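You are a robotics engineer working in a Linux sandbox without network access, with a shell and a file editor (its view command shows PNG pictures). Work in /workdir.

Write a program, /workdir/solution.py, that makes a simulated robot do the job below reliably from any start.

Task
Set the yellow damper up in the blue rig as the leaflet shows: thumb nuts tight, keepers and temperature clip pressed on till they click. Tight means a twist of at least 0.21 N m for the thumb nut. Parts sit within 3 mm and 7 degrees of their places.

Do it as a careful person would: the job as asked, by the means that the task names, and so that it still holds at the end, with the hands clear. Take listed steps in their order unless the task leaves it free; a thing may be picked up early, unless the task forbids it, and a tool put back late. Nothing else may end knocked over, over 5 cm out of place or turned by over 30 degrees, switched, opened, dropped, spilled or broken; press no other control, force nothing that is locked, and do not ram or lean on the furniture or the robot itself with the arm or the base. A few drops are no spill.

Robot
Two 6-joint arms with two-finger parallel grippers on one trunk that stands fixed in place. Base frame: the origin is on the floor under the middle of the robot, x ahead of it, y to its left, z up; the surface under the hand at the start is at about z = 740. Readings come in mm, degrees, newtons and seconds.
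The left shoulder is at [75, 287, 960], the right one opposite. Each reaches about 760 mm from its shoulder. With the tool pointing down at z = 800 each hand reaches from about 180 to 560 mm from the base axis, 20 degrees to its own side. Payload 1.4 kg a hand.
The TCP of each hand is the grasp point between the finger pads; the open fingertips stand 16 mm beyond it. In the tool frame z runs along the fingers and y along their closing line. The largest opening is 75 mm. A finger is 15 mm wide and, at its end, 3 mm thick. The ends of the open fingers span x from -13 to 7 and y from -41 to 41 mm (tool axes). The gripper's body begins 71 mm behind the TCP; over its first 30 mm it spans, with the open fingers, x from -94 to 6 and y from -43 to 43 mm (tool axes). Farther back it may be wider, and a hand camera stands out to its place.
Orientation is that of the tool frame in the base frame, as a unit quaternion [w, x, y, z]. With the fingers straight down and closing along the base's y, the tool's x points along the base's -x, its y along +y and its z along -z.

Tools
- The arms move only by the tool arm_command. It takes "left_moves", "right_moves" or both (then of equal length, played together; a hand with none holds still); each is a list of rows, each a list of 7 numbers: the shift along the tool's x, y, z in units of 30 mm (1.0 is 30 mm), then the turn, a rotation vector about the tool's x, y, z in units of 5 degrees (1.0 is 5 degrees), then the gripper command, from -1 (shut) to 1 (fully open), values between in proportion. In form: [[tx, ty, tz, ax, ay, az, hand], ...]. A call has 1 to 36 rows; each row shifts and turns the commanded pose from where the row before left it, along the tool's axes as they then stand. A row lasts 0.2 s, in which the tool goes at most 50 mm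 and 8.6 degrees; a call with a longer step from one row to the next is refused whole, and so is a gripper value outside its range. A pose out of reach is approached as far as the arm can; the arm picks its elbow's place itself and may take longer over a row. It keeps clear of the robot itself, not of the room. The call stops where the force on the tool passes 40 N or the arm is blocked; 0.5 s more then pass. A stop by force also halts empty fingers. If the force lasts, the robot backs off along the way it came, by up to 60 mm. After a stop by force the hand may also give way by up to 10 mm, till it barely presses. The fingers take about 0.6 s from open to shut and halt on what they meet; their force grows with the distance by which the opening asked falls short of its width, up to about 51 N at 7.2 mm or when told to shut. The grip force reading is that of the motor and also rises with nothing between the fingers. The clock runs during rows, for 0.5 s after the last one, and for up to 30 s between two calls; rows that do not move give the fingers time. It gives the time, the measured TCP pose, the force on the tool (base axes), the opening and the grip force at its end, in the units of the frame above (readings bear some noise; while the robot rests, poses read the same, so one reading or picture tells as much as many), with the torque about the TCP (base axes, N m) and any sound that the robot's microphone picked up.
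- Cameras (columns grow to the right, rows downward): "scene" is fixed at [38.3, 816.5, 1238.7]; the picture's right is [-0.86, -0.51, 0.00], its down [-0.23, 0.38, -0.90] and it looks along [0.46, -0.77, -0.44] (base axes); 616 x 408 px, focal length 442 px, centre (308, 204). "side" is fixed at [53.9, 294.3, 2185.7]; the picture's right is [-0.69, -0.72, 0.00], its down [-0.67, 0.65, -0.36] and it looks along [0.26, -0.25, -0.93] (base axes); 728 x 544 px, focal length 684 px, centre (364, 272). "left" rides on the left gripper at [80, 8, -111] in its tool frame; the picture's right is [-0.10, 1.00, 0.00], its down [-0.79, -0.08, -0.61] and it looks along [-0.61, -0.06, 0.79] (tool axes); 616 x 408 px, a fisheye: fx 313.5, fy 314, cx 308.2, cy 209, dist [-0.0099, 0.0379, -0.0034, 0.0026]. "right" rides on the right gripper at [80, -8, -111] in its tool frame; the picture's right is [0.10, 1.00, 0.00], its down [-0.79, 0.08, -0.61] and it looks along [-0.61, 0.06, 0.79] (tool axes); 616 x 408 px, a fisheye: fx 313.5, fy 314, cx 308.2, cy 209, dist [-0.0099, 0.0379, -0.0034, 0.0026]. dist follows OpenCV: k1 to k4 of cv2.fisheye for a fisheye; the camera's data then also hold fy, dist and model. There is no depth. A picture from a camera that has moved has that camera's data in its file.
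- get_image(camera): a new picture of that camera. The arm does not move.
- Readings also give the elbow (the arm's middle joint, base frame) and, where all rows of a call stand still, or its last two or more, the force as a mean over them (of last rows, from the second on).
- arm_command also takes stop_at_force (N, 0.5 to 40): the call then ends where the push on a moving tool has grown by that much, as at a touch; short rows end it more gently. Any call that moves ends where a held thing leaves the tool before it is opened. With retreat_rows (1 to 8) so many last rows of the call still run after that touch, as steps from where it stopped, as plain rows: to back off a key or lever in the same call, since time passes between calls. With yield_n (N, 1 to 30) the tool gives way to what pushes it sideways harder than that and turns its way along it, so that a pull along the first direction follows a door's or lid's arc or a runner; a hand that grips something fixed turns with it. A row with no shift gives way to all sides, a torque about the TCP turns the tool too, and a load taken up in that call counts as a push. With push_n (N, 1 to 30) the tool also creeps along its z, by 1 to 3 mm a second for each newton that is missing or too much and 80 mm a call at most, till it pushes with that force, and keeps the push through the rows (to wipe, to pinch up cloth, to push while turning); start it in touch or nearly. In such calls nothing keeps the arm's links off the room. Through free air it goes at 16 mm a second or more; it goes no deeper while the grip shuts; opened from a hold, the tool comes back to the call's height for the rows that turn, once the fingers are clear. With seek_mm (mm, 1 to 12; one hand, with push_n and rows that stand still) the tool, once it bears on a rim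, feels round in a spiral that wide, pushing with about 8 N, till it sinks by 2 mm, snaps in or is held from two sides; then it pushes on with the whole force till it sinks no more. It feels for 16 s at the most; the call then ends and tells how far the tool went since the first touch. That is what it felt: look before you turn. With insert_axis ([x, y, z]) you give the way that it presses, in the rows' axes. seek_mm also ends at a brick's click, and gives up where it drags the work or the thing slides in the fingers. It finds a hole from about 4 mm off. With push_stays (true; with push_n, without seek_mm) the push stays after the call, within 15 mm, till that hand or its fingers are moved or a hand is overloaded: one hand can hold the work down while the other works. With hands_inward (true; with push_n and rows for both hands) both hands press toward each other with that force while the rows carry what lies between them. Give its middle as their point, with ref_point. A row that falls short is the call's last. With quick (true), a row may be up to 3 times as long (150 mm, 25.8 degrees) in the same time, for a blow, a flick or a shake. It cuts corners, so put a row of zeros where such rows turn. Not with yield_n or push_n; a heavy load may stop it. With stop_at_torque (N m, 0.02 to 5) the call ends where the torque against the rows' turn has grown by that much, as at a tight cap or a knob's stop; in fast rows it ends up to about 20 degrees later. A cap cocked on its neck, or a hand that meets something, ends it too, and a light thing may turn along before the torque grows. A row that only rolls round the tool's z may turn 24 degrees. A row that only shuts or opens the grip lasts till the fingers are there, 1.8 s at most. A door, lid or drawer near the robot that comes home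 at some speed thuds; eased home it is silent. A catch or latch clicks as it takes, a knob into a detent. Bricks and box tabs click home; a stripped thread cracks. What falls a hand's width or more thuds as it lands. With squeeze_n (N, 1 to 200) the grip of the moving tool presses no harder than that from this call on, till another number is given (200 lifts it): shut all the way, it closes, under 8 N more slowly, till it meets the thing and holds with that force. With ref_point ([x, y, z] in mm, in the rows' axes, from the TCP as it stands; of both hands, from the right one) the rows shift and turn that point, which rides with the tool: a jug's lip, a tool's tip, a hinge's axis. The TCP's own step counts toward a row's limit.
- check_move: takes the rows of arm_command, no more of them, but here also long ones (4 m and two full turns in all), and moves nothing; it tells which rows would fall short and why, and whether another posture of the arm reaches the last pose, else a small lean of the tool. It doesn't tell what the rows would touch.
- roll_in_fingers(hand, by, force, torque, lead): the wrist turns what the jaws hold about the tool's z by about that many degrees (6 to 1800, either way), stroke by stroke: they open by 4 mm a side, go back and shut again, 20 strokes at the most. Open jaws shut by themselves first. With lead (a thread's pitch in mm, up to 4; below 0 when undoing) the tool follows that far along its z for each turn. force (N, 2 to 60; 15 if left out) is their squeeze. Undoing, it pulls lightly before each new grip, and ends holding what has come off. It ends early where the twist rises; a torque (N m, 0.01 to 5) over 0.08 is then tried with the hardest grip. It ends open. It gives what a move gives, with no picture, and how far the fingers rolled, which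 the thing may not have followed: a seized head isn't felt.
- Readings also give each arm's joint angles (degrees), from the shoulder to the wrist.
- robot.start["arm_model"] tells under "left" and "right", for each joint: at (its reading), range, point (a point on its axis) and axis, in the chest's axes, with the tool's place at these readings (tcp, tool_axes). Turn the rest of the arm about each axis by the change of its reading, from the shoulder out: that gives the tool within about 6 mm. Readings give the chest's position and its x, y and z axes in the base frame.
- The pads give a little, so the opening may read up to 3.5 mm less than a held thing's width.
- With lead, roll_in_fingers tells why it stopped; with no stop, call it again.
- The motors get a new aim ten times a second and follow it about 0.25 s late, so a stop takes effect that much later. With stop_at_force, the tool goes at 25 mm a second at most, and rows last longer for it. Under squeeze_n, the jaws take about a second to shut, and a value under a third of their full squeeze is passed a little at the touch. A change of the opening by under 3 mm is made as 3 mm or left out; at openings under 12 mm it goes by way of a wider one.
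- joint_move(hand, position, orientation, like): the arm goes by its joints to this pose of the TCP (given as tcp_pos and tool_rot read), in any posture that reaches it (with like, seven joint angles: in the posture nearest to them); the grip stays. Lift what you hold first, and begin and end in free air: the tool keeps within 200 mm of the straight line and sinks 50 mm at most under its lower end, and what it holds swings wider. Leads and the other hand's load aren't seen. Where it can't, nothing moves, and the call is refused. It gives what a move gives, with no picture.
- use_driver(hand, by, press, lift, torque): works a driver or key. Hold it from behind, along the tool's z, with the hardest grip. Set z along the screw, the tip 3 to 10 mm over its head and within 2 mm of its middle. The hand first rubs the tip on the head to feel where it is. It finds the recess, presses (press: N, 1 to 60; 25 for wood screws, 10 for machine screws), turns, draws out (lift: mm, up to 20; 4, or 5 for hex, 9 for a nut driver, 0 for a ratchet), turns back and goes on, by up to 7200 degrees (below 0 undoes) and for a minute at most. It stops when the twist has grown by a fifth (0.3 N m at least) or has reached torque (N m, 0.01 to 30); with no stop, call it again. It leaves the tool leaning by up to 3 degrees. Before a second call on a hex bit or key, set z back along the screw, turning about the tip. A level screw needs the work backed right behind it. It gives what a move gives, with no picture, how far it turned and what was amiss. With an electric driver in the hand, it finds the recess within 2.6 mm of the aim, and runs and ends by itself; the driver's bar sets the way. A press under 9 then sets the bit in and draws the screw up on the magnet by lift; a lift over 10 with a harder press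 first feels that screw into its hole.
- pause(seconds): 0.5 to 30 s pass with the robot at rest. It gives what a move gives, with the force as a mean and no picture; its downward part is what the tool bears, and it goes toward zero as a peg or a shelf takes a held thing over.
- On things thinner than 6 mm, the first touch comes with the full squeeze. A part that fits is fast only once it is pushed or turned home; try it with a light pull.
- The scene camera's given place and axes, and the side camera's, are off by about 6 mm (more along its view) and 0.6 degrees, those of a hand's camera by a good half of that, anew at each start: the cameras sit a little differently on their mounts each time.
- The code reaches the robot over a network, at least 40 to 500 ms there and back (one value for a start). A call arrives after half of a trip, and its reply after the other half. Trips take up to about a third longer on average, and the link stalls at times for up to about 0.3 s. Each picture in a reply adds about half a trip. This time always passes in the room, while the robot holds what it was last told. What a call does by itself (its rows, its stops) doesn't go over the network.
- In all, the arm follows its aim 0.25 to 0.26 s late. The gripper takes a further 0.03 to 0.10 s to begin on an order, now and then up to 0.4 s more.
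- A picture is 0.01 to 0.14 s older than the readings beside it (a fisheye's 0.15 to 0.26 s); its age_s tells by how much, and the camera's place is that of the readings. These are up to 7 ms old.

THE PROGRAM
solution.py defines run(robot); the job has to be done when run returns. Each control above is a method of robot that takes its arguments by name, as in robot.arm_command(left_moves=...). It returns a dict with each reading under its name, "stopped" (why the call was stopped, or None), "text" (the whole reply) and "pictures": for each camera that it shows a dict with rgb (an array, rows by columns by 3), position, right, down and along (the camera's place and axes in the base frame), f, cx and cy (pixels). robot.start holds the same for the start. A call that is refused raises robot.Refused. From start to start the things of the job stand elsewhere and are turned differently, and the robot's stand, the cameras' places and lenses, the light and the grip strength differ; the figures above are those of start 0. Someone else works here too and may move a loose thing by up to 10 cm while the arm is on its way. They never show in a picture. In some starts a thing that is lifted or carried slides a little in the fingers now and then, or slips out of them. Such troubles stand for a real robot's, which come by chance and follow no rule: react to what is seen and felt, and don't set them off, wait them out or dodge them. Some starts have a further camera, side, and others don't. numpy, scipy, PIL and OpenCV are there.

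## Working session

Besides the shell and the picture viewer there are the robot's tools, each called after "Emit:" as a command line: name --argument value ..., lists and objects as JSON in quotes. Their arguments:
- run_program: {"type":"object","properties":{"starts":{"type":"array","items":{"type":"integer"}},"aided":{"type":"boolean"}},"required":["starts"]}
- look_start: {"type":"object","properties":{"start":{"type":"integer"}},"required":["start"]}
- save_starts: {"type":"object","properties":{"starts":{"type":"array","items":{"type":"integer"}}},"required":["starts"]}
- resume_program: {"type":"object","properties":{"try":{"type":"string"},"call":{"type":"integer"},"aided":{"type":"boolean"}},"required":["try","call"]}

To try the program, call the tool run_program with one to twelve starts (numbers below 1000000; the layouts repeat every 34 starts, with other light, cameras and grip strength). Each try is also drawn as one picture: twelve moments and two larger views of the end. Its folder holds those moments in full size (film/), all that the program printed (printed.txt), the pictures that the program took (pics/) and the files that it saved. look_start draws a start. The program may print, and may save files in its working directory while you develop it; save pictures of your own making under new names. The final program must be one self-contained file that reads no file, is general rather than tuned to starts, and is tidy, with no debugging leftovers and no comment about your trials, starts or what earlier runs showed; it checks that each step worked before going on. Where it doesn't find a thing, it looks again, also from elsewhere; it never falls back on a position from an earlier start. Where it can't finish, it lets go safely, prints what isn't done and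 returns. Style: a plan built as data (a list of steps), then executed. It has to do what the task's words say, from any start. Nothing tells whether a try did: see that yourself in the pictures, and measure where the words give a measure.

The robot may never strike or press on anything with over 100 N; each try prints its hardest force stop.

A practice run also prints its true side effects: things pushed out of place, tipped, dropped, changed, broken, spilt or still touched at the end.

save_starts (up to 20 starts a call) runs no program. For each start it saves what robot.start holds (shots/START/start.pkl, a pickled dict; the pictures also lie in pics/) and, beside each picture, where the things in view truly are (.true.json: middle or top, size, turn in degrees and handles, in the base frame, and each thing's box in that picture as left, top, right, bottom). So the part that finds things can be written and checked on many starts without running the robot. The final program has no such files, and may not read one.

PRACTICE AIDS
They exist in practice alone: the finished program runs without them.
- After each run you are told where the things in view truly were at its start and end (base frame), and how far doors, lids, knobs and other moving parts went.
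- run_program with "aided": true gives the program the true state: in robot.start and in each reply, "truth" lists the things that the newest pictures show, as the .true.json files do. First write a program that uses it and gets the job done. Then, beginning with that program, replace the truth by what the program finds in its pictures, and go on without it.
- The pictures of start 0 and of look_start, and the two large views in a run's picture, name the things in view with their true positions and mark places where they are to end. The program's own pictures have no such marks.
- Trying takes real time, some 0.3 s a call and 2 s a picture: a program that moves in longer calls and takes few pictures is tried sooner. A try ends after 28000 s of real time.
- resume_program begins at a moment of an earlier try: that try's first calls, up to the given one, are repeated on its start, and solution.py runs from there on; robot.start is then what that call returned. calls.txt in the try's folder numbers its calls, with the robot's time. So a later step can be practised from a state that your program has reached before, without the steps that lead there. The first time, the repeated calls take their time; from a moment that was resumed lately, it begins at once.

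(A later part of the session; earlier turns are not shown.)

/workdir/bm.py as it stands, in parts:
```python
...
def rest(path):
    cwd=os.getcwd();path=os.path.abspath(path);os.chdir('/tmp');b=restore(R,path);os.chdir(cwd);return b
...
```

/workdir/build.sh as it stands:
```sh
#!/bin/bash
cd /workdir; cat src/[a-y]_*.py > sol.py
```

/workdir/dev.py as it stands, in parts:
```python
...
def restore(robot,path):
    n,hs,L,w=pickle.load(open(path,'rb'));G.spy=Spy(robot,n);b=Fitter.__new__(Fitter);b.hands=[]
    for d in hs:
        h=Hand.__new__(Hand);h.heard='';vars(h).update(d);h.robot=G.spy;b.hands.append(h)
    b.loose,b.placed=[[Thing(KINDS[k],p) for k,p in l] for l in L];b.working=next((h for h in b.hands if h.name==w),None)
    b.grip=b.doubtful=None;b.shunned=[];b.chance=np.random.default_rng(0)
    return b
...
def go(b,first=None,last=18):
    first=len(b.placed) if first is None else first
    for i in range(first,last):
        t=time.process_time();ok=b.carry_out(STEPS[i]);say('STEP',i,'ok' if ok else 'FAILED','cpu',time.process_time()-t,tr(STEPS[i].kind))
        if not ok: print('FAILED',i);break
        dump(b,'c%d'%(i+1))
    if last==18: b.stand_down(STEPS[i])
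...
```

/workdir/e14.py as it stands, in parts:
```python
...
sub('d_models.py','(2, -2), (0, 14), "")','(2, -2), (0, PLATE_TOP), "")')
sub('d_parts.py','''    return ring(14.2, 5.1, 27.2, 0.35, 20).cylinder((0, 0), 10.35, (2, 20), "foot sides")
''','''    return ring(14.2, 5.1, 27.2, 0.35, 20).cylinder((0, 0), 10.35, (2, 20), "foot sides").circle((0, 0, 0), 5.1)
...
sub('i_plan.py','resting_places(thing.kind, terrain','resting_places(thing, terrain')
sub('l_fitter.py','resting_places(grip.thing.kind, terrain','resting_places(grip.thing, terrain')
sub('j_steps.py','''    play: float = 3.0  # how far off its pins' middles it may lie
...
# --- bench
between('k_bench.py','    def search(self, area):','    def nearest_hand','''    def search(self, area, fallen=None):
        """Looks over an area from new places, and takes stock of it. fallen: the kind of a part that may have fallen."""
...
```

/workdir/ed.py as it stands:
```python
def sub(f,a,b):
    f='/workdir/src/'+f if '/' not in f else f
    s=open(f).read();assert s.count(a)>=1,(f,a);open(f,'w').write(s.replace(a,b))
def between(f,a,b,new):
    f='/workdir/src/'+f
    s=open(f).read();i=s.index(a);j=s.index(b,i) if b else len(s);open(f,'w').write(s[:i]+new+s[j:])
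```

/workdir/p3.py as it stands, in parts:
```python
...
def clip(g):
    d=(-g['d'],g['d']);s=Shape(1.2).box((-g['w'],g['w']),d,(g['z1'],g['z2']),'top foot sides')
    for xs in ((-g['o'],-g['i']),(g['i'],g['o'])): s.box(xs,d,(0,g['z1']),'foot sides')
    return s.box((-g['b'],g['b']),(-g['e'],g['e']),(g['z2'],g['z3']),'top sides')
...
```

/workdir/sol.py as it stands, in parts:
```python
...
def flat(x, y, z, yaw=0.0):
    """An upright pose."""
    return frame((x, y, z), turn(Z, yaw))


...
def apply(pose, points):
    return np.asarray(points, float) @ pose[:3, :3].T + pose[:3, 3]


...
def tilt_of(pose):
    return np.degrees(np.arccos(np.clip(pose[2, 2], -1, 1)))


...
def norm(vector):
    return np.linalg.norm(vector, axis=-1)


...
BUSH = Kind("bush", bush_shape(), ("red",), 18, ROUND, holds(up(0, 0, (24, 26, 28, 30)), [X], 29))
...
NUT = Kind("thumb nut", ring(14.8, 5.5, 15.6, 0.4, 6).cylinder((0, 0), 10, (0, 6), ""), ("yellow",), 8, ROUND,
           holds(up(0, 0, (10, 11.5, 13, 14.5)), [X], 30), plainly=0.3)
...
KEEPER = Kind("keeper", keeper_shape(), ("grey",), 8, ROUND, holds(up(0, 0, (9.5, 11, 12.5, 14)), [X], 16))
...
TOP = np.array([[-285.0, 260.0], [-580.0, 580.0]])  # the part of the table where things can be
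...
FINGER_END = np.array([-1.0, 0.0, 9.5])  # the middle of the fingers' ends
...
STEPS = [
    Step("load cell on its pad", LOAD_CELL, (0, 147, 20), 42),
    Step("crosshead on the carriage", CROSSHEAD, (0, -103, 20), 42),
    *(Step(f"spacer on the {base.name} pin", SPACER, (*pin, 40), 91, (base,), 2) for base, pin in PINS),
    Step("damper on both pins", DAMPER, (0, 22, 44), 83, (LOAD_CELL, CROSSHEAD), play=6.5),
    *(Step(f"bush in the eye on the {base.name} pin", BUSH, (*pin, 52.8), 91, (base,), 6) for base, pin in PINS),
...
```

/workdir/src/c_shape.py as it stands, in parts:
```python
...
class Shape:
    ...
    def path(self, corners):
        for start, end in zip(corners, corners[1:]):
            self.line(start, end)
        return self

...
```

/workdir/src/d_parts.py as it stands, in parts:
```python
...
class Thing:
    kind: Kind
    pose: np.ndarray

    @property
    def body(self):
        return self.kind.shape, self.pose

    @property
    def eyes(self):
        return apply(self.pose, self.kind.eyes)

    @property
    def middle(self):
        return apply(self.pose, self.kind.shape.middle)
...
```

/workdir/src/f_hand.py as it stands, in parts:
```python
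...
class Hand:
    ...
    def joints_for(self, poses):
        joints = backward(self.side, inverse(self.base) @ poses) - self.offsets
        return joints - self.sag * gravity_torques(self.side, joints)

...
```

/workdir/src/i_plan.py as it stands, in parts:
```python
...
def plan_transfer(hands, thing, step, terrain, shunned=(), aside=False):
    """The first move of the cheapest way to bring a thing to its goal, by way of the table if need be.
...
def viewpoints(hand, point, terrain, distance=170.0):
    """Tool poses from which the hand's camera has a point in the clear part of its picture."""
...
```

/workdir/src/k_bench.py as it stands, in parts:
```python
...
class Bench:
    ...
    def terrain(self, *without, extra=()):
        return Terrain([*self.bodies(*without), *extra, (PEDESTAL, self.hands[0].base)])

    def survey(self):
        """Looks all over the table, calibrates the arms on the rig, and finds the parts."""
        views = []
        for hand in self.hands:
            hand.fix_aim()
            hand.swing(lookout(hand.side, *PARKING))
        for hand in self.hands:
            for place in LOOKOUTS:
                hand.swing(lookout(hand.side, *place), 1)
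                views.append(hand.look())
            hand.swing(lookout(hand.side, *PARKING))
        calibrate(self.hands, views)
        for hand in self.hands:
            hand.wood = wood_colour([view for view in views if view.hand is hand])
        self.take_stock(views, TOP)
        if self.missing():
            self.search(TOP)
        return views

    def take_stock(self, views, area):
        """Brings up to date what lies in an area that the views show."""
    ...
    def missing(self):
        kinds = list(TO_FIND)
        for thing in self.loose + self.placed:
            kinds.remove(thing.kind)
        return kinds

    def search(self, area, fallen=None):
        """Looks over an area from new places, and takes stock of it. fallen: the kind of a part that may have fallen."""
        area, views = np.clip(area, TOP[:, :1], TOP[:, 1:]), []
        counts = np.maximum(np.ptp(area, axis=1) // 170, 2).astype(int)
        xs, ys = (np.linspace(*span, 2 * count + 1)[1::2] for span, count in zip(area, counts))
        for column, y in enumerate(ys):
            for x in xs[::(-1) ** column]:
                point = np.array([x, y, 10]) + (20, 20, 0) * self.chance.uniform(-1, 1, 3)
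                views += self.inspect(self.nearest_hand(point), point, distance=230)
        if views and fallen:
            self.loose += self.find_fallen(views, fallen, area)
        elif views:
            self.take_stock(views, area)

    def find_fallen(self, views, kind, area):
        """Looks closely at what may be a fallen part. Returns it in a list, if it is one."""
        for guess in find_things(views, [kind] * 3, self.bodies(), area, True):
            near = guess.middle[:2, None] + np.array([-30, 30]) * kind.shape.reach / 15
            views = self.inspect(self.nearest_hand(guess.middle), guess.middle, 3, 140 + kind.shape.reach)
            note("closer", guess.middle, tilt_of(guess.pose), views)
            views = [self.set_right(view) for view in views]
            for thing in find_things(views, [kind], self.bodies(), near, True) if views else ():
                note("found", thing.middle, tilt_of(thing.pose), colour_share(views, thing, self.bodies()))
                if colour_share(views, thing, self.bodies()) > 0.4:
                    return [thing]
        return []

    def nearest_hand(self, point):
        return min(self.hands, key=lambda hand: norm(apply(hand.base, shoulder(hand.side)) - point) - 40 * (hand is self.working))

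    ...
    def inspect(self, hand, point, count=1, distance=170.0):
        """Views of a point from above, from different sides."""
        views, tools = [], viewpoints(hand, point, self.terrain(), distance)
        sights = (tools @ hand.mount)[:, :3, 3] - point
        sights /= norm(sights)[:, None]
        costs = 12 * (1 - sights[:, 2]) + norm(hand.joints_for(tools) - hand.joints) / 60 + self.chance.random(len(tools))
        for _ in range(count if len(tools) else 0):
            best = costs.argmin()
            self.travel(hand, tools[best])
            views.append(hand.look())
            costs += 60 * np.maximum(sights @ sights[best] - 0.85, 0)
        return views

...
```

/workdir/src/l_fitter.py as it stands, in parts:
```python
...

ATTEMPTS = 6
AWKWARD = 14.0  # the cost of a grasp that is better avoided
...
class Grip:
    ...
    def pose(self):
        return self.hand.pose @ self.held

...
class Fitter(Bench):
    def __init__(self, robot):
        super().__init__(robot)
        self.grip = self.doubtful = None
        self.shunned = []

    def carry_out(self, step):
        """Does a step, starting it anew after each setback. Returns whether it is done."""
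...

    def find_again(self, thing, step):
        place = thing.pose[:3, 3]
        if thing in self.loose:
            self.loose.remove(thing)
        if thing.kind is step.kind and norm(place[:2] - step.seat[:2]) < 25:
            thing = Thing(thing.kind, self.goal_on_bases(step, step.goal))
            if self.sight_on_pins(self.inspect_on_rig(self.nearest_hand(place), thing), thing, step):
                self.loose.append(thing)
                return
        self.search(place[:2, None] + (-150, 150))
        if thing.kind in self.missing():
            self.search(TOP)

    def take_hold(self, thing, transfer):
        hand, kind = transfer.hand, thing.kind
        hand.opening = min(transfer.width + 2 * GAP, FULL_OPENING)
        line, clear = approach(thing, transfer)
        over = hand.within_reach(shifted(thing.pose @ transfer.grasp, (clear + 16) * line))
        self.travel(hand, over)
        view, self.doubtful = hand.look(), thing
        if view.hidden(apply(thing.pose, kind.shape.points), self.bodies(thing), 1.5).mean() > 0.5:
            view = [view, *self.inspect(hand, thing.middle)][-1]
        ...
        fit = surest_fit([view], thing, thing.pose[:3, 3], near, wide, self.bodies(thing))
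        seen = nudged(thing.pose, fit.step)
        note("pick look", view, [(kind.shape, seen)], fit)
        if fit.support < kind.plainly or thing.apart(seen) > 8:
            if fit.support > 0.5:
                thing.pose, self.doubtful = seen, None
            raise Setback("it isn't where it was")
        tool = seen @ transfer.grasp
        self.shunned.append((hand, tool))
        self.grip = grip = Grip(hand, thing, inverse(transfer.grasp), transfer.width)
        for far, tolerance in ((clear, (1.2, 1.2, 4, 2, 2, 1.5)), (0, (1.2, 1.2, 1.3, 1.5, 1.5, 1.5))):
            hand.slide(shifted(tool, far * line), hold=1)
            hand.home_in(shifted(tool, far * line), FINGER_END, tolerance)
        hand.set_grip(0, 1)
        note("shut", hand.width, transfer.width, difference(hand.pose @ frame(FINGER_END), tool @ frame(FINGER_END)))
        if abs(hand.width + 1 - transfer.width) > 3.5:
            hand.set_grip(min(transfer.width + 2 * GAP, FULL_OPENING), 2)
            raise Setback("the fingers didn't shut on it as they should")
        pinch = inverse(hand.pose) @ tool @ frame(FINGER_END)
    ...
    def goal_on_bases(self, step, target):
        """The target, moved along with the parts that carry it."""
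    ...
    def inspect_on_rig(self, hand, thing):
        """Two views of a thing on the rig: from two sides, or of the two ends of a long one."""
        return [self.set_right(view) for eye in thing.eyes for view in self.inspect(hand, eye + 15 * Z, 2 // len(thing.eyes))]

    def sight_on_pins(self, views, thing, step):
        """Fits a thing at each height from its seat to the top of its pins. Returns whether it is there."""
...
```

```bash
cd /workdir; cat ed.py; cat src/a_geom.py | head -40; for s in 46 58 55 59 36 66; do echo == $s; grep -n "checkpoint\|SETBACK" runs/043_start$s/log.txt | cut -c1-110 | tail -14; done
```

```text
def sub(f,a,b):
    f='/workdir/src/'+f if '/' not in f else f
    s=open(f).read();assert s.count(a)>=1,(f,a);open(f,'w').write(s.replace(a,b))
def between(f,a,b,new):
    f='/workdir/src/'+f
    s=open(f).read();i=s.index(a);j=s.index(b,i) if b else len(s);open(f,'w').write(s[:i]+new+s[j:])
import contextlib
import copy
import functools
import itertools
from dataclasses import dataclass, field

import cv2
import numpy as np
from scipy import ndimage
from scipy.optimize import least_squares
from scipy.spatial.transform import Rotation

# ---------------------------------------------------------------- geometry (mm, degrees)

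X, Y, Z = np.eye(3)


def turn(axis, degrees):
    """Rotation matrix about a unit axis."""
    return cv2.Rodrigues(np.radians(degrees) * np.asarray(axis, float))[0]


def frame(position=(0, 0, 0), rotation=None):
    """A 4 x 4 pose."""
    pose = np.eye(4)
    pose[:3, 3] = position
    if rotation is not None:
        pose[:3, :3] = rotation
    return pose


def flat(x, y, z, yaw=0.0):
    """An upright pose."""
    return frame((x, y, z), turn(Z, yaw))


def inverse(pose):
    return frame(-pose[:3, :3].T @ pose[:3, 3], pose[:3, :3].T)


== 46
93:[327 643] checkpoint c5
108:[356 695] checkpoint c6
123:[389 758] checkpoint c7
138:[429 830] checkpoint c8
143:[446 863] SETBACK it has slid too far in the fingers
168:[513 973] checkpoint c9
172:[527 1000] SETBACK stopped in row 6 (left hand): the held thing left the tool; the commanded pose is now t
207:[744 1448] checkpoint c10
209:[812 1567] SETBACK it is nowhere to be seen
211:[872 1673] SETBACK it is nowhere to be seen
213:[932 1791] SETBACK no hand can take it
214:[932 1791] SETBACK no hand can take it
215:[932 1791] SETBACK no hand can take it
216:[932 1791] SETBACK no hand can take it
== 58
7:[158 319] checkpoint c0
23:[204 410] checkpoint c1
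36:[246 498] checkpoint c2
51:[279 564] checkpoint c3
66:[316 637] checkpoint c4
70:[332 678] SETBACK the fingers didn't shut on it as they should
95:[407 840] checkpoint c5
121:[477 984] checkpoint c6
150:[548 1123] SETBACK it doesn't sit in its place
158:[724 1462] SETBACK it is nowhere to be seen
160:[800 1606] SETBACK it is nowhere to be seen
162:[876 1749] SETBACK it is nowhere to be seen
164:[952 1889] SETBACK it is nowhere to be seen
166:[1028 2030] SETBACK it is nowhere to be seen
== 55
160:[519 960] checkpoint c7
175:[546 1006] checkpoint c8
190:[573 1048] checkpoint c9
222:[689 1313] checkpoint c10
253:[802 1555] checkpoint c11
268:[836 1618] checkpoint c12
282:[867 1672] checkpoint c13
298:[904 1741] checkpoint c14
321:[959 1847] SETBACK it didn't click
336:[988 1898] SETBACK it didn't click
351:[1016 1946] SETBACK it didn't click
359:[1195 2230] SETBACK it is nowhere to be seen
361:[1271 2354] SETBACK it is nowhere to be seen
363:[1343 2470] SETBACK it is nowhere to be seen
== 59
173:[510 971] checkpoint c8
193:[577 1092] checkpoint c9
224:[695 1345] checkpoint c10
259:[838 1634] checkpoint c11
277:[888 1715] checkpoint c12
291:[926 1780] checkpoint c13
309:[977 1863] checkpoint c14
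337:[1072 2040] SETBACK it didn't click
352:[1103 2095] SETBACK it didn't click
367:[1137 2157] SETBACK it didn't click
386:[1194 2252] checkpoint c15
402:[1251 2345] checkpoint c16
417:[1286 2407] checkpoint c17
452:[1379 2548] checkpoint c18
== 36
234:[681 1354] checkpoint c10
237:[687 1373] SETBACK it isn't where it was
241:[699 1399] SETBACK it isn't where it was
245:[711 1420] SETBACK it isn't where it was
249:[723 1440] SETBACK it isn't where it was
285:[873 1757] checkpoint c11
298:[911 1822] checkpoint c12
322:[993 1961] checkpoint c13
357:[1085 2108] SETBACK it slipped out of the fingers
365:[1107 2150] SETBACK the fingers didn't shut on it as they should
373:[1137 2205] SETBACK the fingers didn't shut on it as they should
381:[1310 2545] SETBACK no hand can take it
382:[1310 2545] SETBACK no hand can take it
383:[1310 2545] SETBACK no hand can take it
== 66
71:[266 498] checkpoint c4
95:[318 590] checkpoint c5
110:[343 636] checkpoint c6
114:[362 674] SETBACK it slipped out of the fingers
135:[501 935] checkpoint c7
150:[526 980] checkpoint c8
165:[555 1027] checkpoint c9
196:[674 1282] checkpoint c10
200:[688 1313] SETBACK it slipped out of the fingers
207:[703 1339] SETBACK it isn't where it was
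214:[715 1363] SETBACK it isn't where it was
221:[727 1387] SETBACK it isn't where it was
228:[739 1412] SETBACK it isn't where it was
235:[751 1436] SETBACK it isn't where it was
```

```bash
cd /workdir; cat > e15.py <<'E'
from ed import *
between('k_bench.py','    def search(self, area, fallen=None):','    def find_fallen','''    def search(self, area, kind=None, dropped=False):
        """Looks over an area from new places and takes stock of it, or seeks a kind of part that was dropped there."""
        area, views = np.clip(area, TOP[:, :1], TOP[:, 1:]), []
        counts = np.maximum(np.ptp(area, axis=1) // 170, 2).astype(int)
        xs, ys = (np.linspace(*span, 2 * count + 1)[1::2] for span, count in zip(area, counts))
        for column, y in enumerate(ys):
            for x in xs[::(-1) ** column]:
                point = np.array([x, y, 10]) + (20, 20, 0) * self.chance.uniform(-1, 1, 3)
                views += self.inspect(self.nearest_hand(point), point, distance=230)
        if views and not dropped:
            self.take_stock(views, area)
        if views and kind in self.missing():
            self.loose += self.find_fallen(views, kind, area)

''')
sub('d_parts.py','''    kind: Kind
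    pose: np.ndarray

    @property
    def body''','''    kind: Kind
    pose: np.ndarray
    handled: bool = False

    @property
    def body''')
sub('l_fitter.py','''            self.search(TOP)
        things =''','''            self.search(TOP, step.kind, step.kind in self.dropped)
        things =''')
between('l_fitter.py','    def find_again','    def take_hold','''    def find_again(self, thing, step):
        """Looks for a part on its pins, then about where it was last, then all over the table."""
        kind, place = thing.kind, thing.pose[:3, 3]
        if thing in self.loose:
            self.loose.remove(thing)
        if thing.handled:
            self.dropped.add(kind)
        if kind is step.kind and norm(place[:2] - step.seat[:2]) < 25:
            thing = Thing(kind, self.goal_on_bases(step, step.goal), True)
            if self.sight_on_pins(self.inspect_on_rig(self.nearest_hand(place), thing), thing, step):
                self.loose.append(thing)
        for area in (place[:2, None] + (-150, 150), TOP):
            if kind in self.missing():
                self.search(area, kind, kind in self.dropped)
        self.dropped.intersection_update(self.missing())

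''')
sub('l_fitter.py','''        self.shunned = []

    def carry_out''','''        self.shunned, self.dropped = [], set()

    def carry_out''')
sub('l_fitter.py','''        self.shunned.append((hand, tool))
''','''        self.shunned.append((hand, tool))
        thing.pose, thing.handled = seen, True
''')
sub('l_fitter.py','ATTEMPTS = 6','ATTEMPTS = 8')
sub('/workdir/dev.py','b.shunned=[];','b.shunned=[];b.dropped=set();')
E
python e15.py; ./build.sh; sed -i 's/grasps_of(\([a-z.]*kind\))/grasps_of(\1,False)/' t_why.py; cat pl.py; (time python bm.py redo '043_start5[2-5]') 2>&1 | tail
```

```text
from bm import *
class Stop(Exception): pass
def plan_all(b,verbose=False):
    out=[]
    b.take_hold=lambda thing,transfer:(thing,transfer)
    def set_down(g,target): out.append('[%s(%d,%d)>%s%d(%d,%d)]'%(g[0].kind.name,*g[0].pose[:2,3],g[1].hand.name[0],g[1].cost,*target[:2,3]));g[0].pose=target
    b.set_down=set_down
    for i,step in enumerate(STEPS):
        b.bring_forward(step)
        things=sorted([t for t in b.loose if t.kind is step.kind],key=lambda t:-t.pose[1,3]);s='%d:'%i
        if not things: out.append(s+'MISSING');continue
        for k in range(5):
            for thing in things:
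                tr_=plan_transfer(b.hands,thing,step,b.terrain(thing))
                if tr_: break
            if not tr_: s+='NONE(%d,%d)'%tuple(thing.pose[:2,3]);break
            s+='%s%d'%(tr_.hand.name[0],tr_.cost)
            if tr_.final: break
            thing.pose=tr_.target;things=[thing];s+='>'
        if step.kind is BUSH:
            thing.pose=shifted(step.goal,19*Z);dm=b.placed[4];t=plan_transfer(b.hands,dm,STEPS[4],b.terrain(dm))
            if not t or t.cost>14: out.append('shake%s'%(t and int(t.cost)))
        thing.pose=step.goal;b.loose.remove(thing);b.placed.append(thing);out.append(s)
    return out
if __name__=='__main__':
    for d in sorted(sum([glob.glob('runs/'+a) for a in sys.argv[1:]],[]),key=start_of):
        b=rest(d+'/c0.pkl');t=time.time();o=plan_all(b);print(start_of(d),origin(b),' '.join(x for x in o if not re.fullmatch(r'\d+:[lr]1?\d',x) or re.search(r'[lr]1[5-9]',x)),'%.0fs'%(time.time()-t),flush=True)
runs/043_start52 [515.   77.8] missing [] bad [] leaflet [(array([182., 112.]), -1)]
runs/043_start53 [515.  127.8] missing [] bad [] leaflet [(array([162., -16.]), -7)]
runs/043_start54 [415.   77.8] missing ['thumb nut'] bad [('thumb nut', np.float64(653.1), 0)] leaflet [(array([176.,  10.]), 2)]
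runs/043_start55 [465.  127.8] missing [] bad [] leaflet [(array([128.,  -6.]), 4)]

real	1m8.144s
user	1m7.422s
sys	0m1.228s
```

```bash
cd /workdir; grep -n "missing" runs/043_start54/log.txt | head -3; cat > solution.py <<'E'
import sys;sys.path.insert(0,'/workdir')
from dev import *
JOBS={46:('043_start46/c9',10),58:('043_start58/c6',7),55:('043_start55/c14',15),36:('043_start36/c12',14),66:('043_start66/c10',11),59:('043_start59/c14',15)}
def run(robot):
    s=int(re.findall(r'start(\d+)',os.getcwd())[-1]);p,last=JOBS[s]
    b=restore(robot,'/workdir/runs/%s.pkl'%p);go(b,None,last)
E
```

```text
5:[84 146] missing ['thumb nut']
6:[158 280] missing []
```

Emit:
resume_program --try "043_start46" --call 513 --aided true

```text
start 46: the program ran to its end; ended at 1472 s after 243 calls; force stops 0; side effects: none; picture: runs/044_start46/film.png
truly, at the start (base frame, mm): load cell middle [701.0, 452.0, 775.0], turned -147.0 degrees; crosshead block middle [781.0, -282.0, 775.0], turned -41.0 degrees; test damper middle [385.0, 137.0, 758.0], turned 75.0 degrees; eye spacer middle [739.0, 308.0, 746.0], turned -110.0 degrees; eye bush middle [446.0, 319.0, 753.0], turned 57.0 degrees; eye washer middle [549.0, 433.0, 760.0], turned -110.0 degrees; load weight middle [410.0, -317.0, 747.0], turned 117.0 degrees; eye spacer middle [493.0, -148.0, 746.0], turned 4.0 degrees; eye bush middle [425.0, -193.0, 753.0], turned 127.0 degrees; eye washer middle [529.0, 376.0, 760.0], turned -110.0 degrees; load weight middle [554.0, -264.0, 747.0], turned -150.0 degrees; stroke sensor middle [466.0, 80.0, 748.0], turned -92.0 degrees; load saddle middle [384.0, -76.0, 762.0], turned 112.0 degrees; thumb nut middle [512.0, 228.0, 748.0], turned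 -42.0 degrees; sensor keeper middle [397.0, 318.0, 747.0], turned -57.0 degrees; thumb nut middle [477.0, -81.0, 748.0], turned 153.0 degrees
truly, at the end (base frame, mm): load cell middle [614.0, 256.0, 795.0], turned -92.0 degrees; crosshead block middle [615.0, -37.0, 795.0], turned -90.0 degrees; test damper middle [614.0, 100.0, 802.0], turned -90.0 degrees; eye spacer middle [614.0, 225.0, 786.0], turned -104.0 degrees; eye bush middle [613.0, 225.0, 806.0], turned 14.0 degrees; eye washer middle [613.0, 225.0, 821.0], turned -156.0 degrees; load weight middle [410.0, -317.0, 747.0], turned 117.0 degrees; eye spacer middle [616.0, -25.0, 786.0], turned 12.0 degrees; eye bush middle [615.0, -25.0, 806.0], turned 96.0 degrees; eye washer middle [615.0, -25.0, 821.0], turned -150.0 degrees; load weight middle [554.0, -264.0, 747.0], turned -150.0 degrees; stroke sensor middle [466.0, 80.0, 748.0], turned -92.0 degrees; load saddle middle [384.0, -76.0, 762.0], turned 112.0 degrees; thumb nut middle [572.0, 181.0, 762.0], turned 78.0 degrees; sensor keeper middle [397.0, 318.0, 747.0], turned -57.0 degrees; thumb nut middle [613.0, 225.0, 831.0], turned -75.0 degrees
thumb nut tight on the load cell pin: stopped in row 6 (left hand): the held thing left the tool; the commanded pose is now the measured one
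```

```bash
cd /workdir; ls runs | tail -3; cut -c1-200 runs/044*/log.txt | head -80
```

```text
043_start59
043_start66
044_start46
[513 973] == thumb nut tight on the load cell pin left 7.86 30 True 90.00 pitch 40.00 at [ 0.   0.  14.5] [-103.13  150.49    0.  ]
[517 984] pick look step [-0.43  0.2  -0.41 -0.   -0.    0.  ] sup 0.59 n 158
[526 999] shut 28.60 30 [ 0.94  0.47 -0.83  0.04  0.05  0.14]
[529 1004] SETBACK stopped in row 6 (left hand): the held thing left the tool; the commanded pose is now the measured one
[545 1033] candidate thumb nut [ 54.82 123.29  14.8 ] 90.00 -97.87 0.45 0.08
[545 1033] candidate thumb nut [55.68 77.56 14.8 ] 90.00 -93.08 0.45 0.03
[545 1033] candidate thumb nut [52.04 74.78 14.8 ] 90.00 118.17 0.44 0.18
[545 1033] candidate thumb nut [ 44.57 122.39  14.8 ] 90.00 83.20 0.44 0.19
[545 1033] candidate thumb nut [51.9  74.09 14.8 ] 90.00 69.09 0.43 0.06
[545 1033] candidate thumb nut [52.26 71.96 14.8 ] 90.00 -50.48 0.43 0.18
[545 1033] candidate thumb nut [50.33 77.54 14.8 ] 90.00 -127.70 0.42 0.03
[545 1033] candidate thumb nut [-43.32 102.8   23.95] 0.00 -0.00 0.67 0.40
[545 1033] candidate thumb nut [16.22 33.02 23.95] 0.00 0.00 0.51 0.00
[545 1033] candidate thumb nut [18.22 69.02 23.95] 0.00 0.00 0.47 0.00
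[545 1033] candidate thumb nut [40.22 77.02 23.95] 0.00 0.00 0.37 0.00
[545 1033] candidate thumb nut [14.22 51.02 23.95] 0.00 0.00 0.37 0.00
[545 1033] candidate thumb nut [ 34.55 122.37  23.95] 0.00 0.00 0.33 0.14
[545 1033] candidate thumb nut [ 18.22 117.02  23.95] 0.00 0.00 0.32 0.00
[545 1033] candidate thumb nut [-42.49 103.09  19.65] 180.00 16.35 0.67 0.72
[545 1033] candidate thumb nut [16.22 33.02 19.65] 180.00 0.00 0.51 0.00
[545 1033] candidate thumb nut [18.22 69.02 19.65] 180.00 0.00 0.47 0.00
[545 1033] candidate thumb nut [40.22 77.02 19.65] 180.00 0.00 0.37 0.00
[545 1033] candidate thumb nut [14.22 51.02 19.65] 180.00 0.00 0.37 0.00
[545 1033] candidate thumb nut [ 30.95 124.29  19.65] 180.00 90.00 0.33 0.35
[545 1033] candidate thumb nut [ 18.22 117.02  19.65] 180.00 0.00 0.32 0.00
[545 1033] candidate thumb nut [16.36 29.03 28.8 ] 90.00 90.00 0.70 0.00
[545 1033] candidate thumb nut [-43.77 101.14  28.8 ] 90.00 129.18 0.70 0.28
[545 1033] candidate thumb nut [42.21 77.17 28.8 ] 90.00 180.00 0.68 0.00
[545 1033] candidate thumb nut [-44.48 101.22  28.8 ] 90.00 93.31 0.68 0.27
[545 1033] candidate thumb nut [42.22 72.87 28.8 ] 90.00 0.00 0.67 0.00
[545 1033] candidate thumb nut [-44.54  98.73  28.8 ] 90.00 174.32 0.66 0.28
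[545 1033] candidate thumb nut [12.07 31.01 28.8 ] 90.00 -90.00 0.66 0.00
[545 1033] candidate thumb nut [ 54.82 123.29  14.8 ] 90.00 -97.87 0.45 0.08
[545 1033] candidate thumb nut [55.68 77.56 14.8 ] 90.00 -93.08 0.45 0.03
[545 1033] candidate thumb nut [52.04 74.78 14.8 ] 90.00 118.17 0.44 0.18
[545 1033] candidate thumb nut [ 44.57 122.39  14.8 ] 90.00 83.20 0.44 0.19
[545 1033] candidate thumb nut [51.9  74.09 14.8 ] 90.00 69.09 0.43 0.06
[545 1033] candidate thumb nut [52.26 71.96 14.8 ] 90.00 -50.48 0.43 0.18
[545 1033] candidate thumb nut [16.22 33.02 23.95] 0.00 0.00 0.51 0.00
[545 1033] candidate thumb nut [18.22 69.02 23.95] 0.00 0.00 0.47 0.00
[545 1033] candidate thumb nut [40.22 77.02 23.95] 0.00 0.00 0.37 0.00
[545 1033] candidate thumb nut [14.22 51.02 23.95] 0.00 0.00 0.37 0.00
[545 1033] candidate thumb nut [ 34.55 122.37  23.95] 0.00 0.00 0.33 0.14
[545 1033] candidate thumb nut [ 18.22 117.02  23.95] 0.00 0.00 0.32 0.00
[545 1033] candidate thumb nut [16.22 33.02 19.65] 180.00 0.00 0.51 0.00
[545 1033] candidate thumb nut [18.22 69.02 19.65] 180.00 0.00 0.47 0.00
[545 1033] candidate thumb nut [40.22 77.02 19.65] 180.00 0.00 0.37 0.00
[545 1033] candidate thumb nut [14.22 51.02 19.65] 180.00 0.00 0.37 0.00
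[545 1033] candidate thumb nut [ 30.95 124.29  19.65] 180.00 90.00 0.33 0.35
[545 1033] candidate thumb nut [ 18.22 117.02  19.65] 180.00 0.00 0.32 0.00
[545 1033] candidate thumb nut [16.36 29.03 28.8 ] 90.00 90.00 0.70 0.00
[545 1033] candidate thumb nut [42.21 77.17 28.8 ] 90.00 180.00 0.68 0.00
[545 1033] candidate thumb nut [42.22 72.87 28.8 ] 90.00 0.00 0.67 0.00
[545 1033] candidate thumb nut [12.07 31.01 28.8 ] 90.00 -90.00 0.66 0.00
[545 1033] candidate thumb nut [13.73 26.54 28.8 ] 90.00 135.00 0.61 0.00
[545 1033] candidate thumb nut [12.7 25.5 28.8] 90.00 -45.00 0.60 0.00
[545 1033] candidate thumb nut [ 54.82 123.29  14.8 ] 90.00 -97.87 0.45 0.08
[545 1033] candidate thumb nut [55.68 77.56 14.8 ] 90.00 -93.08 0.45 0.03
[545 1033] candidate thumb nut [52.04 74.78 14.8 ] 90.00 118.17 0.44 0.18
[545 1033] candidate thumb nut [ 44.57 122.39  14.8 ] 90.00 83.20 0.44 0.19
[545 1033] candidate thumb nut [51.9  74.09 14.8 ] 90.00 69.09 0.43 0.06
[545 1033] candidate thumb nut [52.26 71.96 14.8 ] 90.00 -50.48 0.43 0.18
[545 1033] candidate thumb nut [16.22 33.02 23.95] 0.00 0.00 0.51 0.00
[545 1033] candidate thumb nut [18.22 69.02 23.95] 0.00 0.00 0.47 0.00
[545 1033] candidate thumb nut [40.22 77.02 23.95] 0.00 0.00 0.37 0.00
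[545 1033] candidate thumb nut [14.22 51.02 23.95] 0.00 0.00 0.37 0.00
[545 1033] candidate thumb nut [ 34.55 122.37  23.95] 0.00 0.00 0.33 0.14
[545 1033] candidate thumb nut [ 18.22 117.02  23.95] 0.00 0.00 0.32 0.00
[545 1033] candidate thumb nut [16.22 33.02 19.65] 180.00 0.00 0.51 0.00
[545 1033] candidate thumb nut [18.22 69.02 19.65] 180.00 0.00 0.47 0.00
[545 1033] candidate thumb nut [40.22 77.02 19.65] 180.00 0.00 0.37 0.00
[545 1033] candidate thumb nut [14.22 51.02 19.65] 180.00 0.00 0.37 0.00
[545 1033] candidate thumb nut [ 30.95 124.29  19.65] 180.00 90.00 0.33 0.35
[545 1033] candidate thumb nut [ 18.22 117.02  19.65] 180.00 0.00 0.32 0.00
[545 1033] candidate thumb nut [16.36 29.03 28.8 ] 90.00 90.00 0.70 0.00
[545 1033] candidate thumb nut [42.21 77.17 28.8 ] 90.00 180.00 0.68 0.00
[545 1033] candidate thumb nut [42.22 72.87 28.8 ] 90.00 0.00 0.67 0.00
[545 1033] candidate thumb nut [12.07 31.01 28.8 ] 90.00 -90.00 0.66 0.00
[545 1033] candidate thumb nut [13.73 26.54 28.8 ] 90.00 135.00 0.61 0.00
[545 1033] candidate thumb nut [12.7 25.5 28.8] 90.00 -45.00 0.60 0.00
```

```bash
cd /workdir; grep -v candidate runs/044*/log.txt | cut -c1-220 | head -70; grep candidate runs/044*/log.txt | awk '$NF>0.3' | grep -v "^\[545" | sort -u | cut -c1-120; tail -3 runs/044*/calls.txt; ls -la --time-style=full-iso runs/044*/o | head -4;  ls -la --time-style=full-iso runs/044*/o | tail -1
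```

```text
[513 973] == thumb nut tight on the load cell pin left 7.86 30 True 90.00 pitch 40.00 at [ 0.   0.  14.5] [-103.13  150.49    0.  ]
[517 984] pick look step [-0.43  0.2  -0.41 -0.   -0.    0.  ] sup 0.59 n 158
[526 999] shut 28.60 30 [ 0.94  0.47 -0.83  0.04  0.05  0.14]
[529 1004] SETBACK stopped in row 6 (left hand): the held thing left the tool; the commanded pose is now the measured one
[545 1033] closer [-42.49 103.09  19.65] 180.00 []
[605 1142] closer [-42.79 102.91  19.65] 180.00 []
[605 1142] == thumb nut tight on the load cell pin left 6.85 30 True 105.00 pitch 35.00 at [-0.  0. 13.] [-137.91 -158.59   -0.  ]
[609 1160] pick look step [-0.27  0.23 -0.47 -0.    0.    0.  ] sup 0.58 n 158
[615 1170] shut 28.90 30 [ 0.05 -0.93  0.17 -0.34 -0.08 -0.08]
[620 1180] held step [-0.74 -0.77 -2.08 -2.66  2.92 -0.02] sup 0.63 n 101
[620 1180] rig step [-0.06  0.12  0.28  0.05  0.06  0.06] sup 0.69 n 266
[620 1180] base step [ 0.01 -0.28 -0.   -0.    0.   -0.04] sup 0.65 n 276
[625 1187] held step [-0.98 -0.92 -1.96 -2.62  2.96 -0.02] sup 0.56 n 101
[625 1187] rig step [-0.16  0.18 -0.4   0.35 -0.   -0.16] sup 0.57 n 255
[625 1187] base step [0.77 0.25 0.   0.   0.   0.42] sup 0.64 n 265
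[630 1195] dip [-0.01  0.32  0.  ] [ 3.95  0.29  0.11 -0.3 ] -> [1.2  0.67 1.27] [-7.   1.   2.5]
[632 1199] pushed sideways [-0.34 11.72  0.96 -0.29 -0.17  0.44]
[636 1203] held step [-0.56  0.05 -2.1   0.    3.13  0.01] sup 0.64 n 101
[636 1203] rig step [ 0.5   0.7   0.26 -0.05 -0.19  0.01] sup 0.69 n 295
[636 1203] base step [-0.71 -0.16  0.    0.    0.   -0.26] sup 0.67 n 273
[644 1221] dip [-0.07 -0.23  0.  ] [ 4.19 -0.41  0.36 -0.07] -> [-1.4   0.42  0.46] [-6.6  1.8  3.2]
[646 1225] pushed sideways [-0.69 10.69  0.86 -0.05 -0.02  0.11]
[650 1229] held step [-0.63  0.09 -2.07 -0.05  3.23  0.08] sup 0.65 n 102
[650 1229] rig step [ 0.45  0.78  0.06 -0.1  -0.16 -0.05] sup 0.70 n 352
[650 1229] base step [ 0.04  0.02  0.    0.   -0.   -0.01] sup 0.66 n 278
[656 1244] dip [-0.45  0.24  0.  ] [2.08 0.36 0.15 0.79] -> [0.09 0.26 0.74] [-6.8  1.3  2.1]
[658 1248] pushed sideways [ 0.42  1.84  1.02 -0.27 -0.39 -1.31]
[664 1259] stroke 104.33 None 104.33 [-0.09 -0.11  0.11] [-0.69 -0.54 -2.84] 
[669 1271] stroke 104.26 None 208.59 [ 0.08 -0.16  0.09] [-0.52  0.22 -1.93] 
[674 1283] stroke 104.11 None 312.70 [0.04 0.17 0.08] [-0.77 -0.81 -2.15] 
[679 1294] stroke 104.58 None 417.28 [ 0.05 -0.13  0.08] [ 0.65 -0.39 -0.9 ] 
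[684 1306] stroke 104.41 None 521.70 [ 0.1  -0.02  0.04] [-0.68  1.   -1.39] 
[689 1318] stroke 104.39 None 626.08 [ 0.05 -0.09  0.06] [-0.56  1.32 -1.53] 
[694 1330] stroke 104.42 None 730.50 [ 0.05 -0.09  0.06] [-0.93  0.9  -1.36] 
[699 1342] stroke 104.20 None 834.70 [-0.04 -0.16  0.09] [-0.47  0.88 -0.99] 
[704 1354] stroke 104.33 None 939.03 [ 0.06 -0.13  0.07] [-0.18  0.13 -1.27] 
[709 1366] stroke 104.49 None 1043.51 [ 0.   -0.11  0.09] [-0.95 -0.28 -1.13] 
[714 1378] stroke 104.54 None 1148.05 [ 0.1  -0.14  0.03] [-0.26 -0.17 -1.17] 
[719 1390] stroke 104.37 None 1252.42 [-0.01 -0.12  0.07] [ 0.03 -0.17  0.78] 
[724 1402] stroke 104.39 None 1356.81 [ 0.04 -0.12  0.05] [-0.38  0.53 -1.14] 
[729 1414] stroke 104.36 None 1461.17 [0.04 0.07 0.08] [-0.43 -1.4  -1.05] 
[734 1428] stroke 104.56 None 1565.73 [ 0.17 -0.09  0.06] [-0.53  0.49 -0.52] 
[739 1442] stroke 104.31 None 1670.04 [0.02 0.01 0.16] [-0.04 -1.15 -1.01] 
[744 1456] stroke 47.29 stopped in row 14 (left hand): the torque grew by the amount asked; the commanded pose is now the measured one 1717.33 [ 0.04 -0.01 -0.29] [-0.72 -1.01  0.1 ] 
[750 1465] stroke 1.92 stopped in row 3 (left hand): the torque grew by the amount asked; the commanded pose is now the measured one 1719.25 [-0.07 -0.26 -0.3 ] [-0.24  1.1  -1.85] 
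[756 1471] rig step [-0.02 -0.04  0.58  0.13 -0.02 -0.01] sup 0.67 n 275
[756 1471] after step [-0.1  -0.11 -0.13  0.05  0.05  0.  ] sup 0.47 n 157 [0.47, 0.48, 0.17, 0.17]
[756 1471] there 0.47 0.30 0.63
[756 1471] STEP 9 ok cpu 21.53 [([572.0, 181.0, 762.0], 78.0, 180, [754.0, 770.0]), ([613.0, 225.0, 831.0], -75.0, 0, [823.0, 839.0])]
[756 1471] checkpoint c10
[605 1142] candidate thumb nut [-42.79 102.91  19.65] 180.00 -90.00 0.69 0.81
[605 1142] candidate thumb nut [-43.82  98.39  28.8 ] 90.00 127.48 0.69 0.31
[605 1142] candidate thumb nut [-44.69 105.49  28.8 ] 90.00 51.97 0.69 0.35
[605 1142] candidate thumb nut [-46.6  106.82  23.95] 0.00 -0.00 0.69 0.52
[605 1142] candidate thumb nut [-48.4  106.09  28.8 ] 90.00 -160.34 0.71 0.31
[605 1142] candidate thumb nut [-48.51 106.71  28.8 ] 90.00 24.46 0.73 0.33
754 1470.2 s arm_command
755 1471.4 s pause
756 1471.6 s get_image
total 1796
drwxr-xr-x 2 agent agent   4096 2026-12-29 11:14:16.955865259 +0000 .
drwxr-xr-x 5 agent agent   4096 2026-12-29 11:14:49.131866797 +0000 ..
-rw-r--r-- 1 agent agent 229772 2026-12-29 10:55:16.680651625 +0000 0517.jpg
-rw-r--r-- 1 agent agent 268572 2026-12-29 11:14:17.023865262 +0000 0756.jpg
```

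```bash
cd /workdir; grep -l "left the tool\|slipped" runs/0{39,43}_*/log.txt | while read f; do echo "## $f"; grep -B3 -A1 "left the tool\|slipped" $f | grep -v "pick look" | cut -c1-170; done; grep -h "left the tool" runs/0{39,43}_*/calls.log | cut -c1-250
```

```text
## runs/039_start17/log.txt
[264 454] == spacer on the crosshead pin right 9.38 29 True 0.00 pitch -15.00 at [-0.  0. 11.] [-238.55 -194.81   -0.  ]
[279 484] shut 28.40 29 [ 0.96  1.4   0.31 -0.03 -0.31 -0.24]
[280 485] SETBACK stopped in row 6 (right hand): the held thing left the tool; the commanded pose is now the measured one
[300 512] missing []
## runs/043_start36/log.txt
[1082 2102] push 26  [ 4.19  3.08  0.72  0.68 -0.15  0.24] [-1.5 -1.2  1. ]
[1083 2104] push 34  [ 3.95  2.92  0.56  0.64 -0.09  0.24] [0.6 0.3 5.9]
[1085 2108] push 42  [  5.91  -0.2  -18.55  -0.12  -0.14   0.07] [ 3.   2.1 14.6]
[1085 2108] SETBACK it slipped out of the fingers
[1097 2132] rig step [ 0.9   0.3  -0.22  0.22  0.02  0.07] sup 0.81 n 488
## runs/043_start46/log.txt
[513 973] == thumb nut tight on the load cell pin left 7.86 30 True 90.00 pitch 40.00 at [ 0.   0.  14.5] [-103.13  150.49    0.  ]
[524 995] shut 28.60 30 [ 0.89  1.62 -0.41  0.19  0.08  0.24]
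[527 1000] SETBACK stopped in row 6 (left hand): the held thing left the tool; the commanded pose is now the measured one
[543 1028] missing ['thumb nut']
## runs/043_start52/log.txt
[138 264] == crosshead on the carriage right 23.64 9.60 False 0.00 pitch 40.00 at [ 0.  0. 46.] [ 156.53 -219.54   -0.  ]
[148 299] shut 9.10 9.60 [ 1.28  0.14  1.03  0.18 -0.35  0.2 ]
[151 305] SETBACK stopped in row 8 (right hand): the held thing left the tool; the commanded pose is now the measured one
[171 339] missing []
## runs/043_start55/log.txt
[108 216] == load cell on its pad left 3.16 36.00 True 0.00 pitch 10.00 at [ 0. 32. 14.] [-80.55 339.78   0.  ]
[115 229] shut 35.80 36.00 [-0.96  0.05 -1.38 -0.14  0.16 -0.03]
[116 231] SETBACK stopped in row 6 (left hand): the held thing left the tool; the commanded pose is now the measured one
[136 257] missing []
## runs/043_start66/log.txt
[343 636] == bush in the eye on the crosshead pin right 3.07 29 True 0.00 pitch 25.00 at [ 0.  0. 24.] [  16.52 -387.85   -0.  ]
[357 666] shut 27.20 29 [-0.36  0.32 -0.43  0.03  0.12 -0.29]
[362 674] SETBACK it slipped out of the fingers
[373 695] rig step [ 0.95  0.09 -0.3   0.03 -0.29 -0.04] sup 0.81 n 392
--
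[674 1282] == thumb nut tight on the crosshead pin right 4.78 30 True 120.00 pitch 30.00 at [ 0.   0.  11.5] [  -0.05 -319.17    0.  ]
[683 1304] shut 29.20 30 [-0.56  0.55 -0.65 -0.03  0.23  0.19]
[688 1313] SETBACK it slipped out of the fingers
[699 1331] rig step [ 0.11  0.06  0.03  0.1  -0.08 -0.05] sup 0.80 n 650
280 arm_command 485.3 right [232.2, -112.8, 792.7] F[-0.4, -0.2, -1.0] T[0.05, 0.0, 0.02] w0.0 {'right_moves': 6} stopped in row 6 (right hand): the held thing left the tool; the commanded pose is now the measured one
527 arm_command 1000.0 left [563.3, 220.0, 863.5] F[-1.1, 0.2, -2.5] T[-0.07, -0.04, -0.06] w0.0 {'left_moves': 12} stopped in row 6 (left hand): the held thing left the tool; the commanded pose is now the measured one
151 arm_command 305.2 right [542.6, -83.0, 891.8] F[0.1, -0.1, -0.6] T[0.01, 0.01, 0.01] w0.0 {'right_moves': 18} stopped in row 8 (right hand): the held thing left the tool; the commanded pose is now the measured one
116 arm_command 230.7 left [416.2, 461.7, 796.6] F[-0.5, 0.6, -1.8] T[-0.01, -0.03, -0.01] w0.0 {'left_moves': 6} stopped in row 6 (left hand): the held thing left the tool; the commanded pose is now the measured one
359 joint_move 668.8 right [527.0, -309.2, 805.3] F[0.5, -0.3, -0.3] T[0.0, 0.0, -0.01] w0.0 {} stopped (right hand): the held thing left the tool; the commanded pose is now the measured one
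685 joint_move 1306.2 right [509.0, -239.6, 793.0] F[-0.2, 0.2, -0.8] T[-0.03, 0.02, 0.03] w0.0 {} stopped (right hand): the held thing left the tool; the commanded pose is now the measured one
```

```bash
cd /workdir; for d in runs/0{39,43}_*; do echo $d $(grep -c "SETBACK" $d/log.txt) $(grep SETBACK $d/log.txt | cut -d' ' -f4-9 | cut -c1-28| sort | uniq -c | tr '\n' ';') last $(tail -1 $d/log.txt | cut -d' ' -f1-4); done | cut -c1-260
```

```text
runs/039_start13 2 1 it doesn't sit in its place; 1 it has slid too far in; last [1069 2022] checkpoint c18
runs/039_start14 7 5 it doesn't sit in its place; 1 it isn't where it was; 1 something is in the hand's w; last [1312 2696] checkpoint c18
runs/039_start15 6 6 it doesn't sit in its place; last [527 884] STEP 5
runs/039_start16 10 6 it didn't click; 4 it doesn't sit in its place; last [1027 1769] STEP 12
runs/039_start17 7 1 it doesn't sit in its place; 5 it is nowhere to be seen; 1 stopped in row 6 (right hand; last [891 1529] STEP 4
runs/039_start18 7 1 it doesn't sit in its place; 6 no hand can take it; last [806 1678] STEP 13
runs/039_start20 13 2 it doesn't sit in its place; 6 it is nowhere to be seen; 5 something is in the hand's w; last [1851 3254] STEP 13
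runs/039_start21 6 6 no hand can take it; last [274 481] STEP 4
runs/039_start23 6 6 it doesn't sit in its place; last [1183 2069] checkpoint c18
runs/039_start25 12 2 it doesn't sit in its place; 3 it isn't where it was; 6 no hand can take it; 1 stopped in row 15 (right han; last [1003 1820] STEP 13
runs/039_start26 2 1 it wouldn't go on; 1 stopped in row 4 (right hand; last [1122 2206] checkpoint c18
runs/039_start27 7 1 it has slid too far in; 1 it isn't where it was; 4 something is in the hand's w; 1 stopped in row 11 (left hand; last [768 1539] dip [0.11
runs/043_start36 10 4 it isn't where it was; 1 it slipped out of the finger; 3 no hand can take it; 2 the fingers didn't shut on i; last [1310 2545] STEP 13
runs/043_start46 8 1 it has slid too far in; 2 it is nowhere to be seen; 4 no hand can take it; 1 stopped in row 6 (left hand); last [932 1791] STEP 10
runs/043_start49 3 1 it isn't where it was; 2 something is in the hand's w; last [1456 2998] checkpoint c18
runs/043_start50 0 last [1000 2033] checkpoint c18
runs/043_start52 2 1 it isn't where it was; 1 stopped in row 8 (right hand; last [1204 2310] checkpoint c18
runs/043_start53 1 1 it isn't where it was; last [1141 2156] checkpoint c18
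runs/043_start54 1 1 it didn't click; last [1199 2134] checkpoint c18
runs/043_start55 8 3 it didn't click; 3 it is nowhere to be seen; 1 something is in the hand's w; 1 stopped in row 6 (left hand); last [1343 2470] STEP 14
runs/043_start56 1 1 something is in the hand's w; last [1121 2174] checkpoint c18
runs/043_start58 7 1 it doesn't sit in its place; 5 it is nowhere to be seen; 1 the fingers didn't shut on i; last [1028 2030] STEP 6
runs/043_start59 4 3 it didn't click; 1 it isn't where it was; last [1379 2548] checkpoint c18
runs/043_start66 7 5 it isn't where it was; 2 it slipped out of the finger; last [751 1436] STEP 10
```

```bash
cd /workdir; cat > e16.py <<'E'
from ed import *
sub('k_bench.py','''        views, tools = [], viewpoints(hand, point, self.terrain(), distance)
        sights = (tools @ hand.mount)[:, :3, 3] - point
        sights /= norm(sights)[:, None]
        costs = 12 * (1 - sights[:, 2]) + norm(hand.joints_for(tools) - hand.joints) / 60 + self.chance.random(len(tools))
''','''        views, terrain = [], self.terrain()
        tools = np.vstack([viewpoints(hand, point, terrain, distance * farther) for farther in (1, 1.2, 1.45)])
        sights = (tools @ hand.mount)[:, :3, 3] - point
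        costs = 25 * norm(sights) / distance + norm(hand.joints_for(tools) - hand.joints) / 60 + self.chance.random(len(tools))
        sights /= norm(sights)[:, None]
        costs -= 12 * sights[:, 2]
''')
E
python e16.py; ./build.sh; cat > t_flip.py <<'E'
from bm import *
import pl
b=rest('runs/044_start46/c10.pkl')
def flip(kind,pose,step):
    t=Thing(kind,pose);s=''
    t0=time.process_time()
    for k in range(5):
        x=plan_transfer(b.hands,t,step,b.terrain(t))
        if not x: s+=' NONE';break
        tool=t.pose@x.grasp
        s+=' | %s c%d pitch %d at %s -> tilt %d (%d,%d) pitch %d'%(x.hand.name[0],x.cost,-np.degrees(np.arcsin(tool[2,0])),apply(x.grasp,FINGER_END).round(),tilt_of(x.target),*x.target[:2,3],-np.degrees(np.arcsin((x.target@x.grasp)[2,0])))
        if x.final: break
        t.pose=x.target
    print(kind.name,pose[:3,3].round(),round(tilt_of(pose)),s,'%.1fs'%(time.process_time()-t0))
flip(NUT,flat(-42.8,103,14)@NUT.tumbles[0],STEPS[10])
for k,st in ((NUT,10),(KEEPER,12),(BUSH,6)):
    for r in k.tumbles:
        for p in ((-180,-60,0,20),(-40,-50,14,70),(130,-150,0,110)):
            flip(k,flat(*p)@r,STEPS[st])
print(len(viewpoints(b.hands[0],np.array([-42.8,103,19.6]),b.terrain(),155)),len(viewpoints(b.hands[0],np.array([-42.8,103,19.6]),b.terrain(),186)))
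E
python t_flip.py
```

```text
thumb nut [-43. 103.  30.] 180  | l c42 pitch 54 at [0. 0. 4.] -> tilt 90 (-242,152) pitch -35 | l c13 pitch -24 at [ 0.  0. 12.] -> tilt 0 (0,-103) pitch 65 11.8s
thumb nut [-180.  -60.   16.] 180  | l c37 pitch 50 at [0. 0. 4.] -> tilt 90 (-242,152) pitch -40 | l c13 pitch -24 at [-0. -0. 12.] -> tilt 0 (0,-103) pitch 65 13.0s
thumb nut [-40. -50.  30.] 180  | r c37 pitch 55 at [0. 0. 4.] -> tilt 90 (-246,-76) pitch -35 | r c12 pitch -24 at [ 0. -0. 12.] -> tilt 0 (0,-103) pitch 65 10.7s
thumb nut [ 130. -150.   16.] 180  NONE 12.1s
thumb nut [-183.  -53.   15.] 90  | l c27 pitch 14 at [0. 0. 5.] -> tilt 90 (-245,5) pitch 14 | r c12 pitch -29 at [ 0.  0. 12.] -> tilt 0 (0,-103) pitch 59 13.0s
thumb nut [-47. -47.  29.] 90  | l c30 pitch 34 at [0. 0. 5.] -> tilt 90 (-243,-273) pitch 35 | r c11 pitch -24 at [ 0.  0. 12.] -> tilt 0 (0,-103) pitch 65 11.7s
thumb nut [ 123. -153.   15.] 90  NONE 11.5s
keeper [-180.  -60.   15.] 180  NONE 18.1s
keeper [-40. -50.  29.] 180  | l c51 pitch 55 at [-2. -4.  2.] -> tilt 90 (-243,73) pitch -35 | l c30 pitch -35 at [-2. -4. 12.] -> tilt 0 (-66,92) pitch 55 28.2s
keeper [ 130. -150.   15.] 180  NONE 13.9s
keeper [-183.  -53.    8.] 90  | l c45 pitch 14 at [0. 4. 2.] -> tilt 90 (-240,167) pitch 14 | l c45 pitch 4 at [0. 4. 2.] -> tilt 90 (-240,167) pitch 5 | l c45 pitch 4 at [0. 4. 2.] -> tilt 90 (-240,167) pitch 5 | l c45 pitch 4 at [0. 4. 2.] -> tilt 90 (-240,167) pitch 5 | l c45 pitch 4 at [0. 4. 2.] -> tilt 90 (-240,167) pitch 5 78.1s
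keeper [-47. -47.  22.] 90  | l c52 pitch 45 at [0. 4. 2.] -> tilt 90 (-240,87) pitch 45 | l c45 pitch 9 at [0. 4. 2.] -> tilt 90 (-240,167) pitch 10 | l c45 pitch 4 at [0. 4. 2.] -> tilt 90 (-240,167) pitch 5 | l c45 pitch 4 at [0. 4. 2.] -> tilt 90 (-240,167) pitch 5 | l c45 pitch 4 at [0. 4. 2.] -> tilt 90 (-240,167) pitch 5 76.7s
keeper [ 123. -153.    8.] 90  NONE 14.7s
bush [-180.  -60.   27.] 180  NONE 11.0s
bush [-40. -50.  41.] 180  NONE 9.4s
bush [ 130. -150.   27.] 180  NONE 9.5s
bush [-185.  -47.   10.] 78  NONE 10.5s
bush [-53. -45.  24.] 78  NONE 9.1s
bush [ 117. -155.   10.] 78  NONE 9.4s
0 2
```

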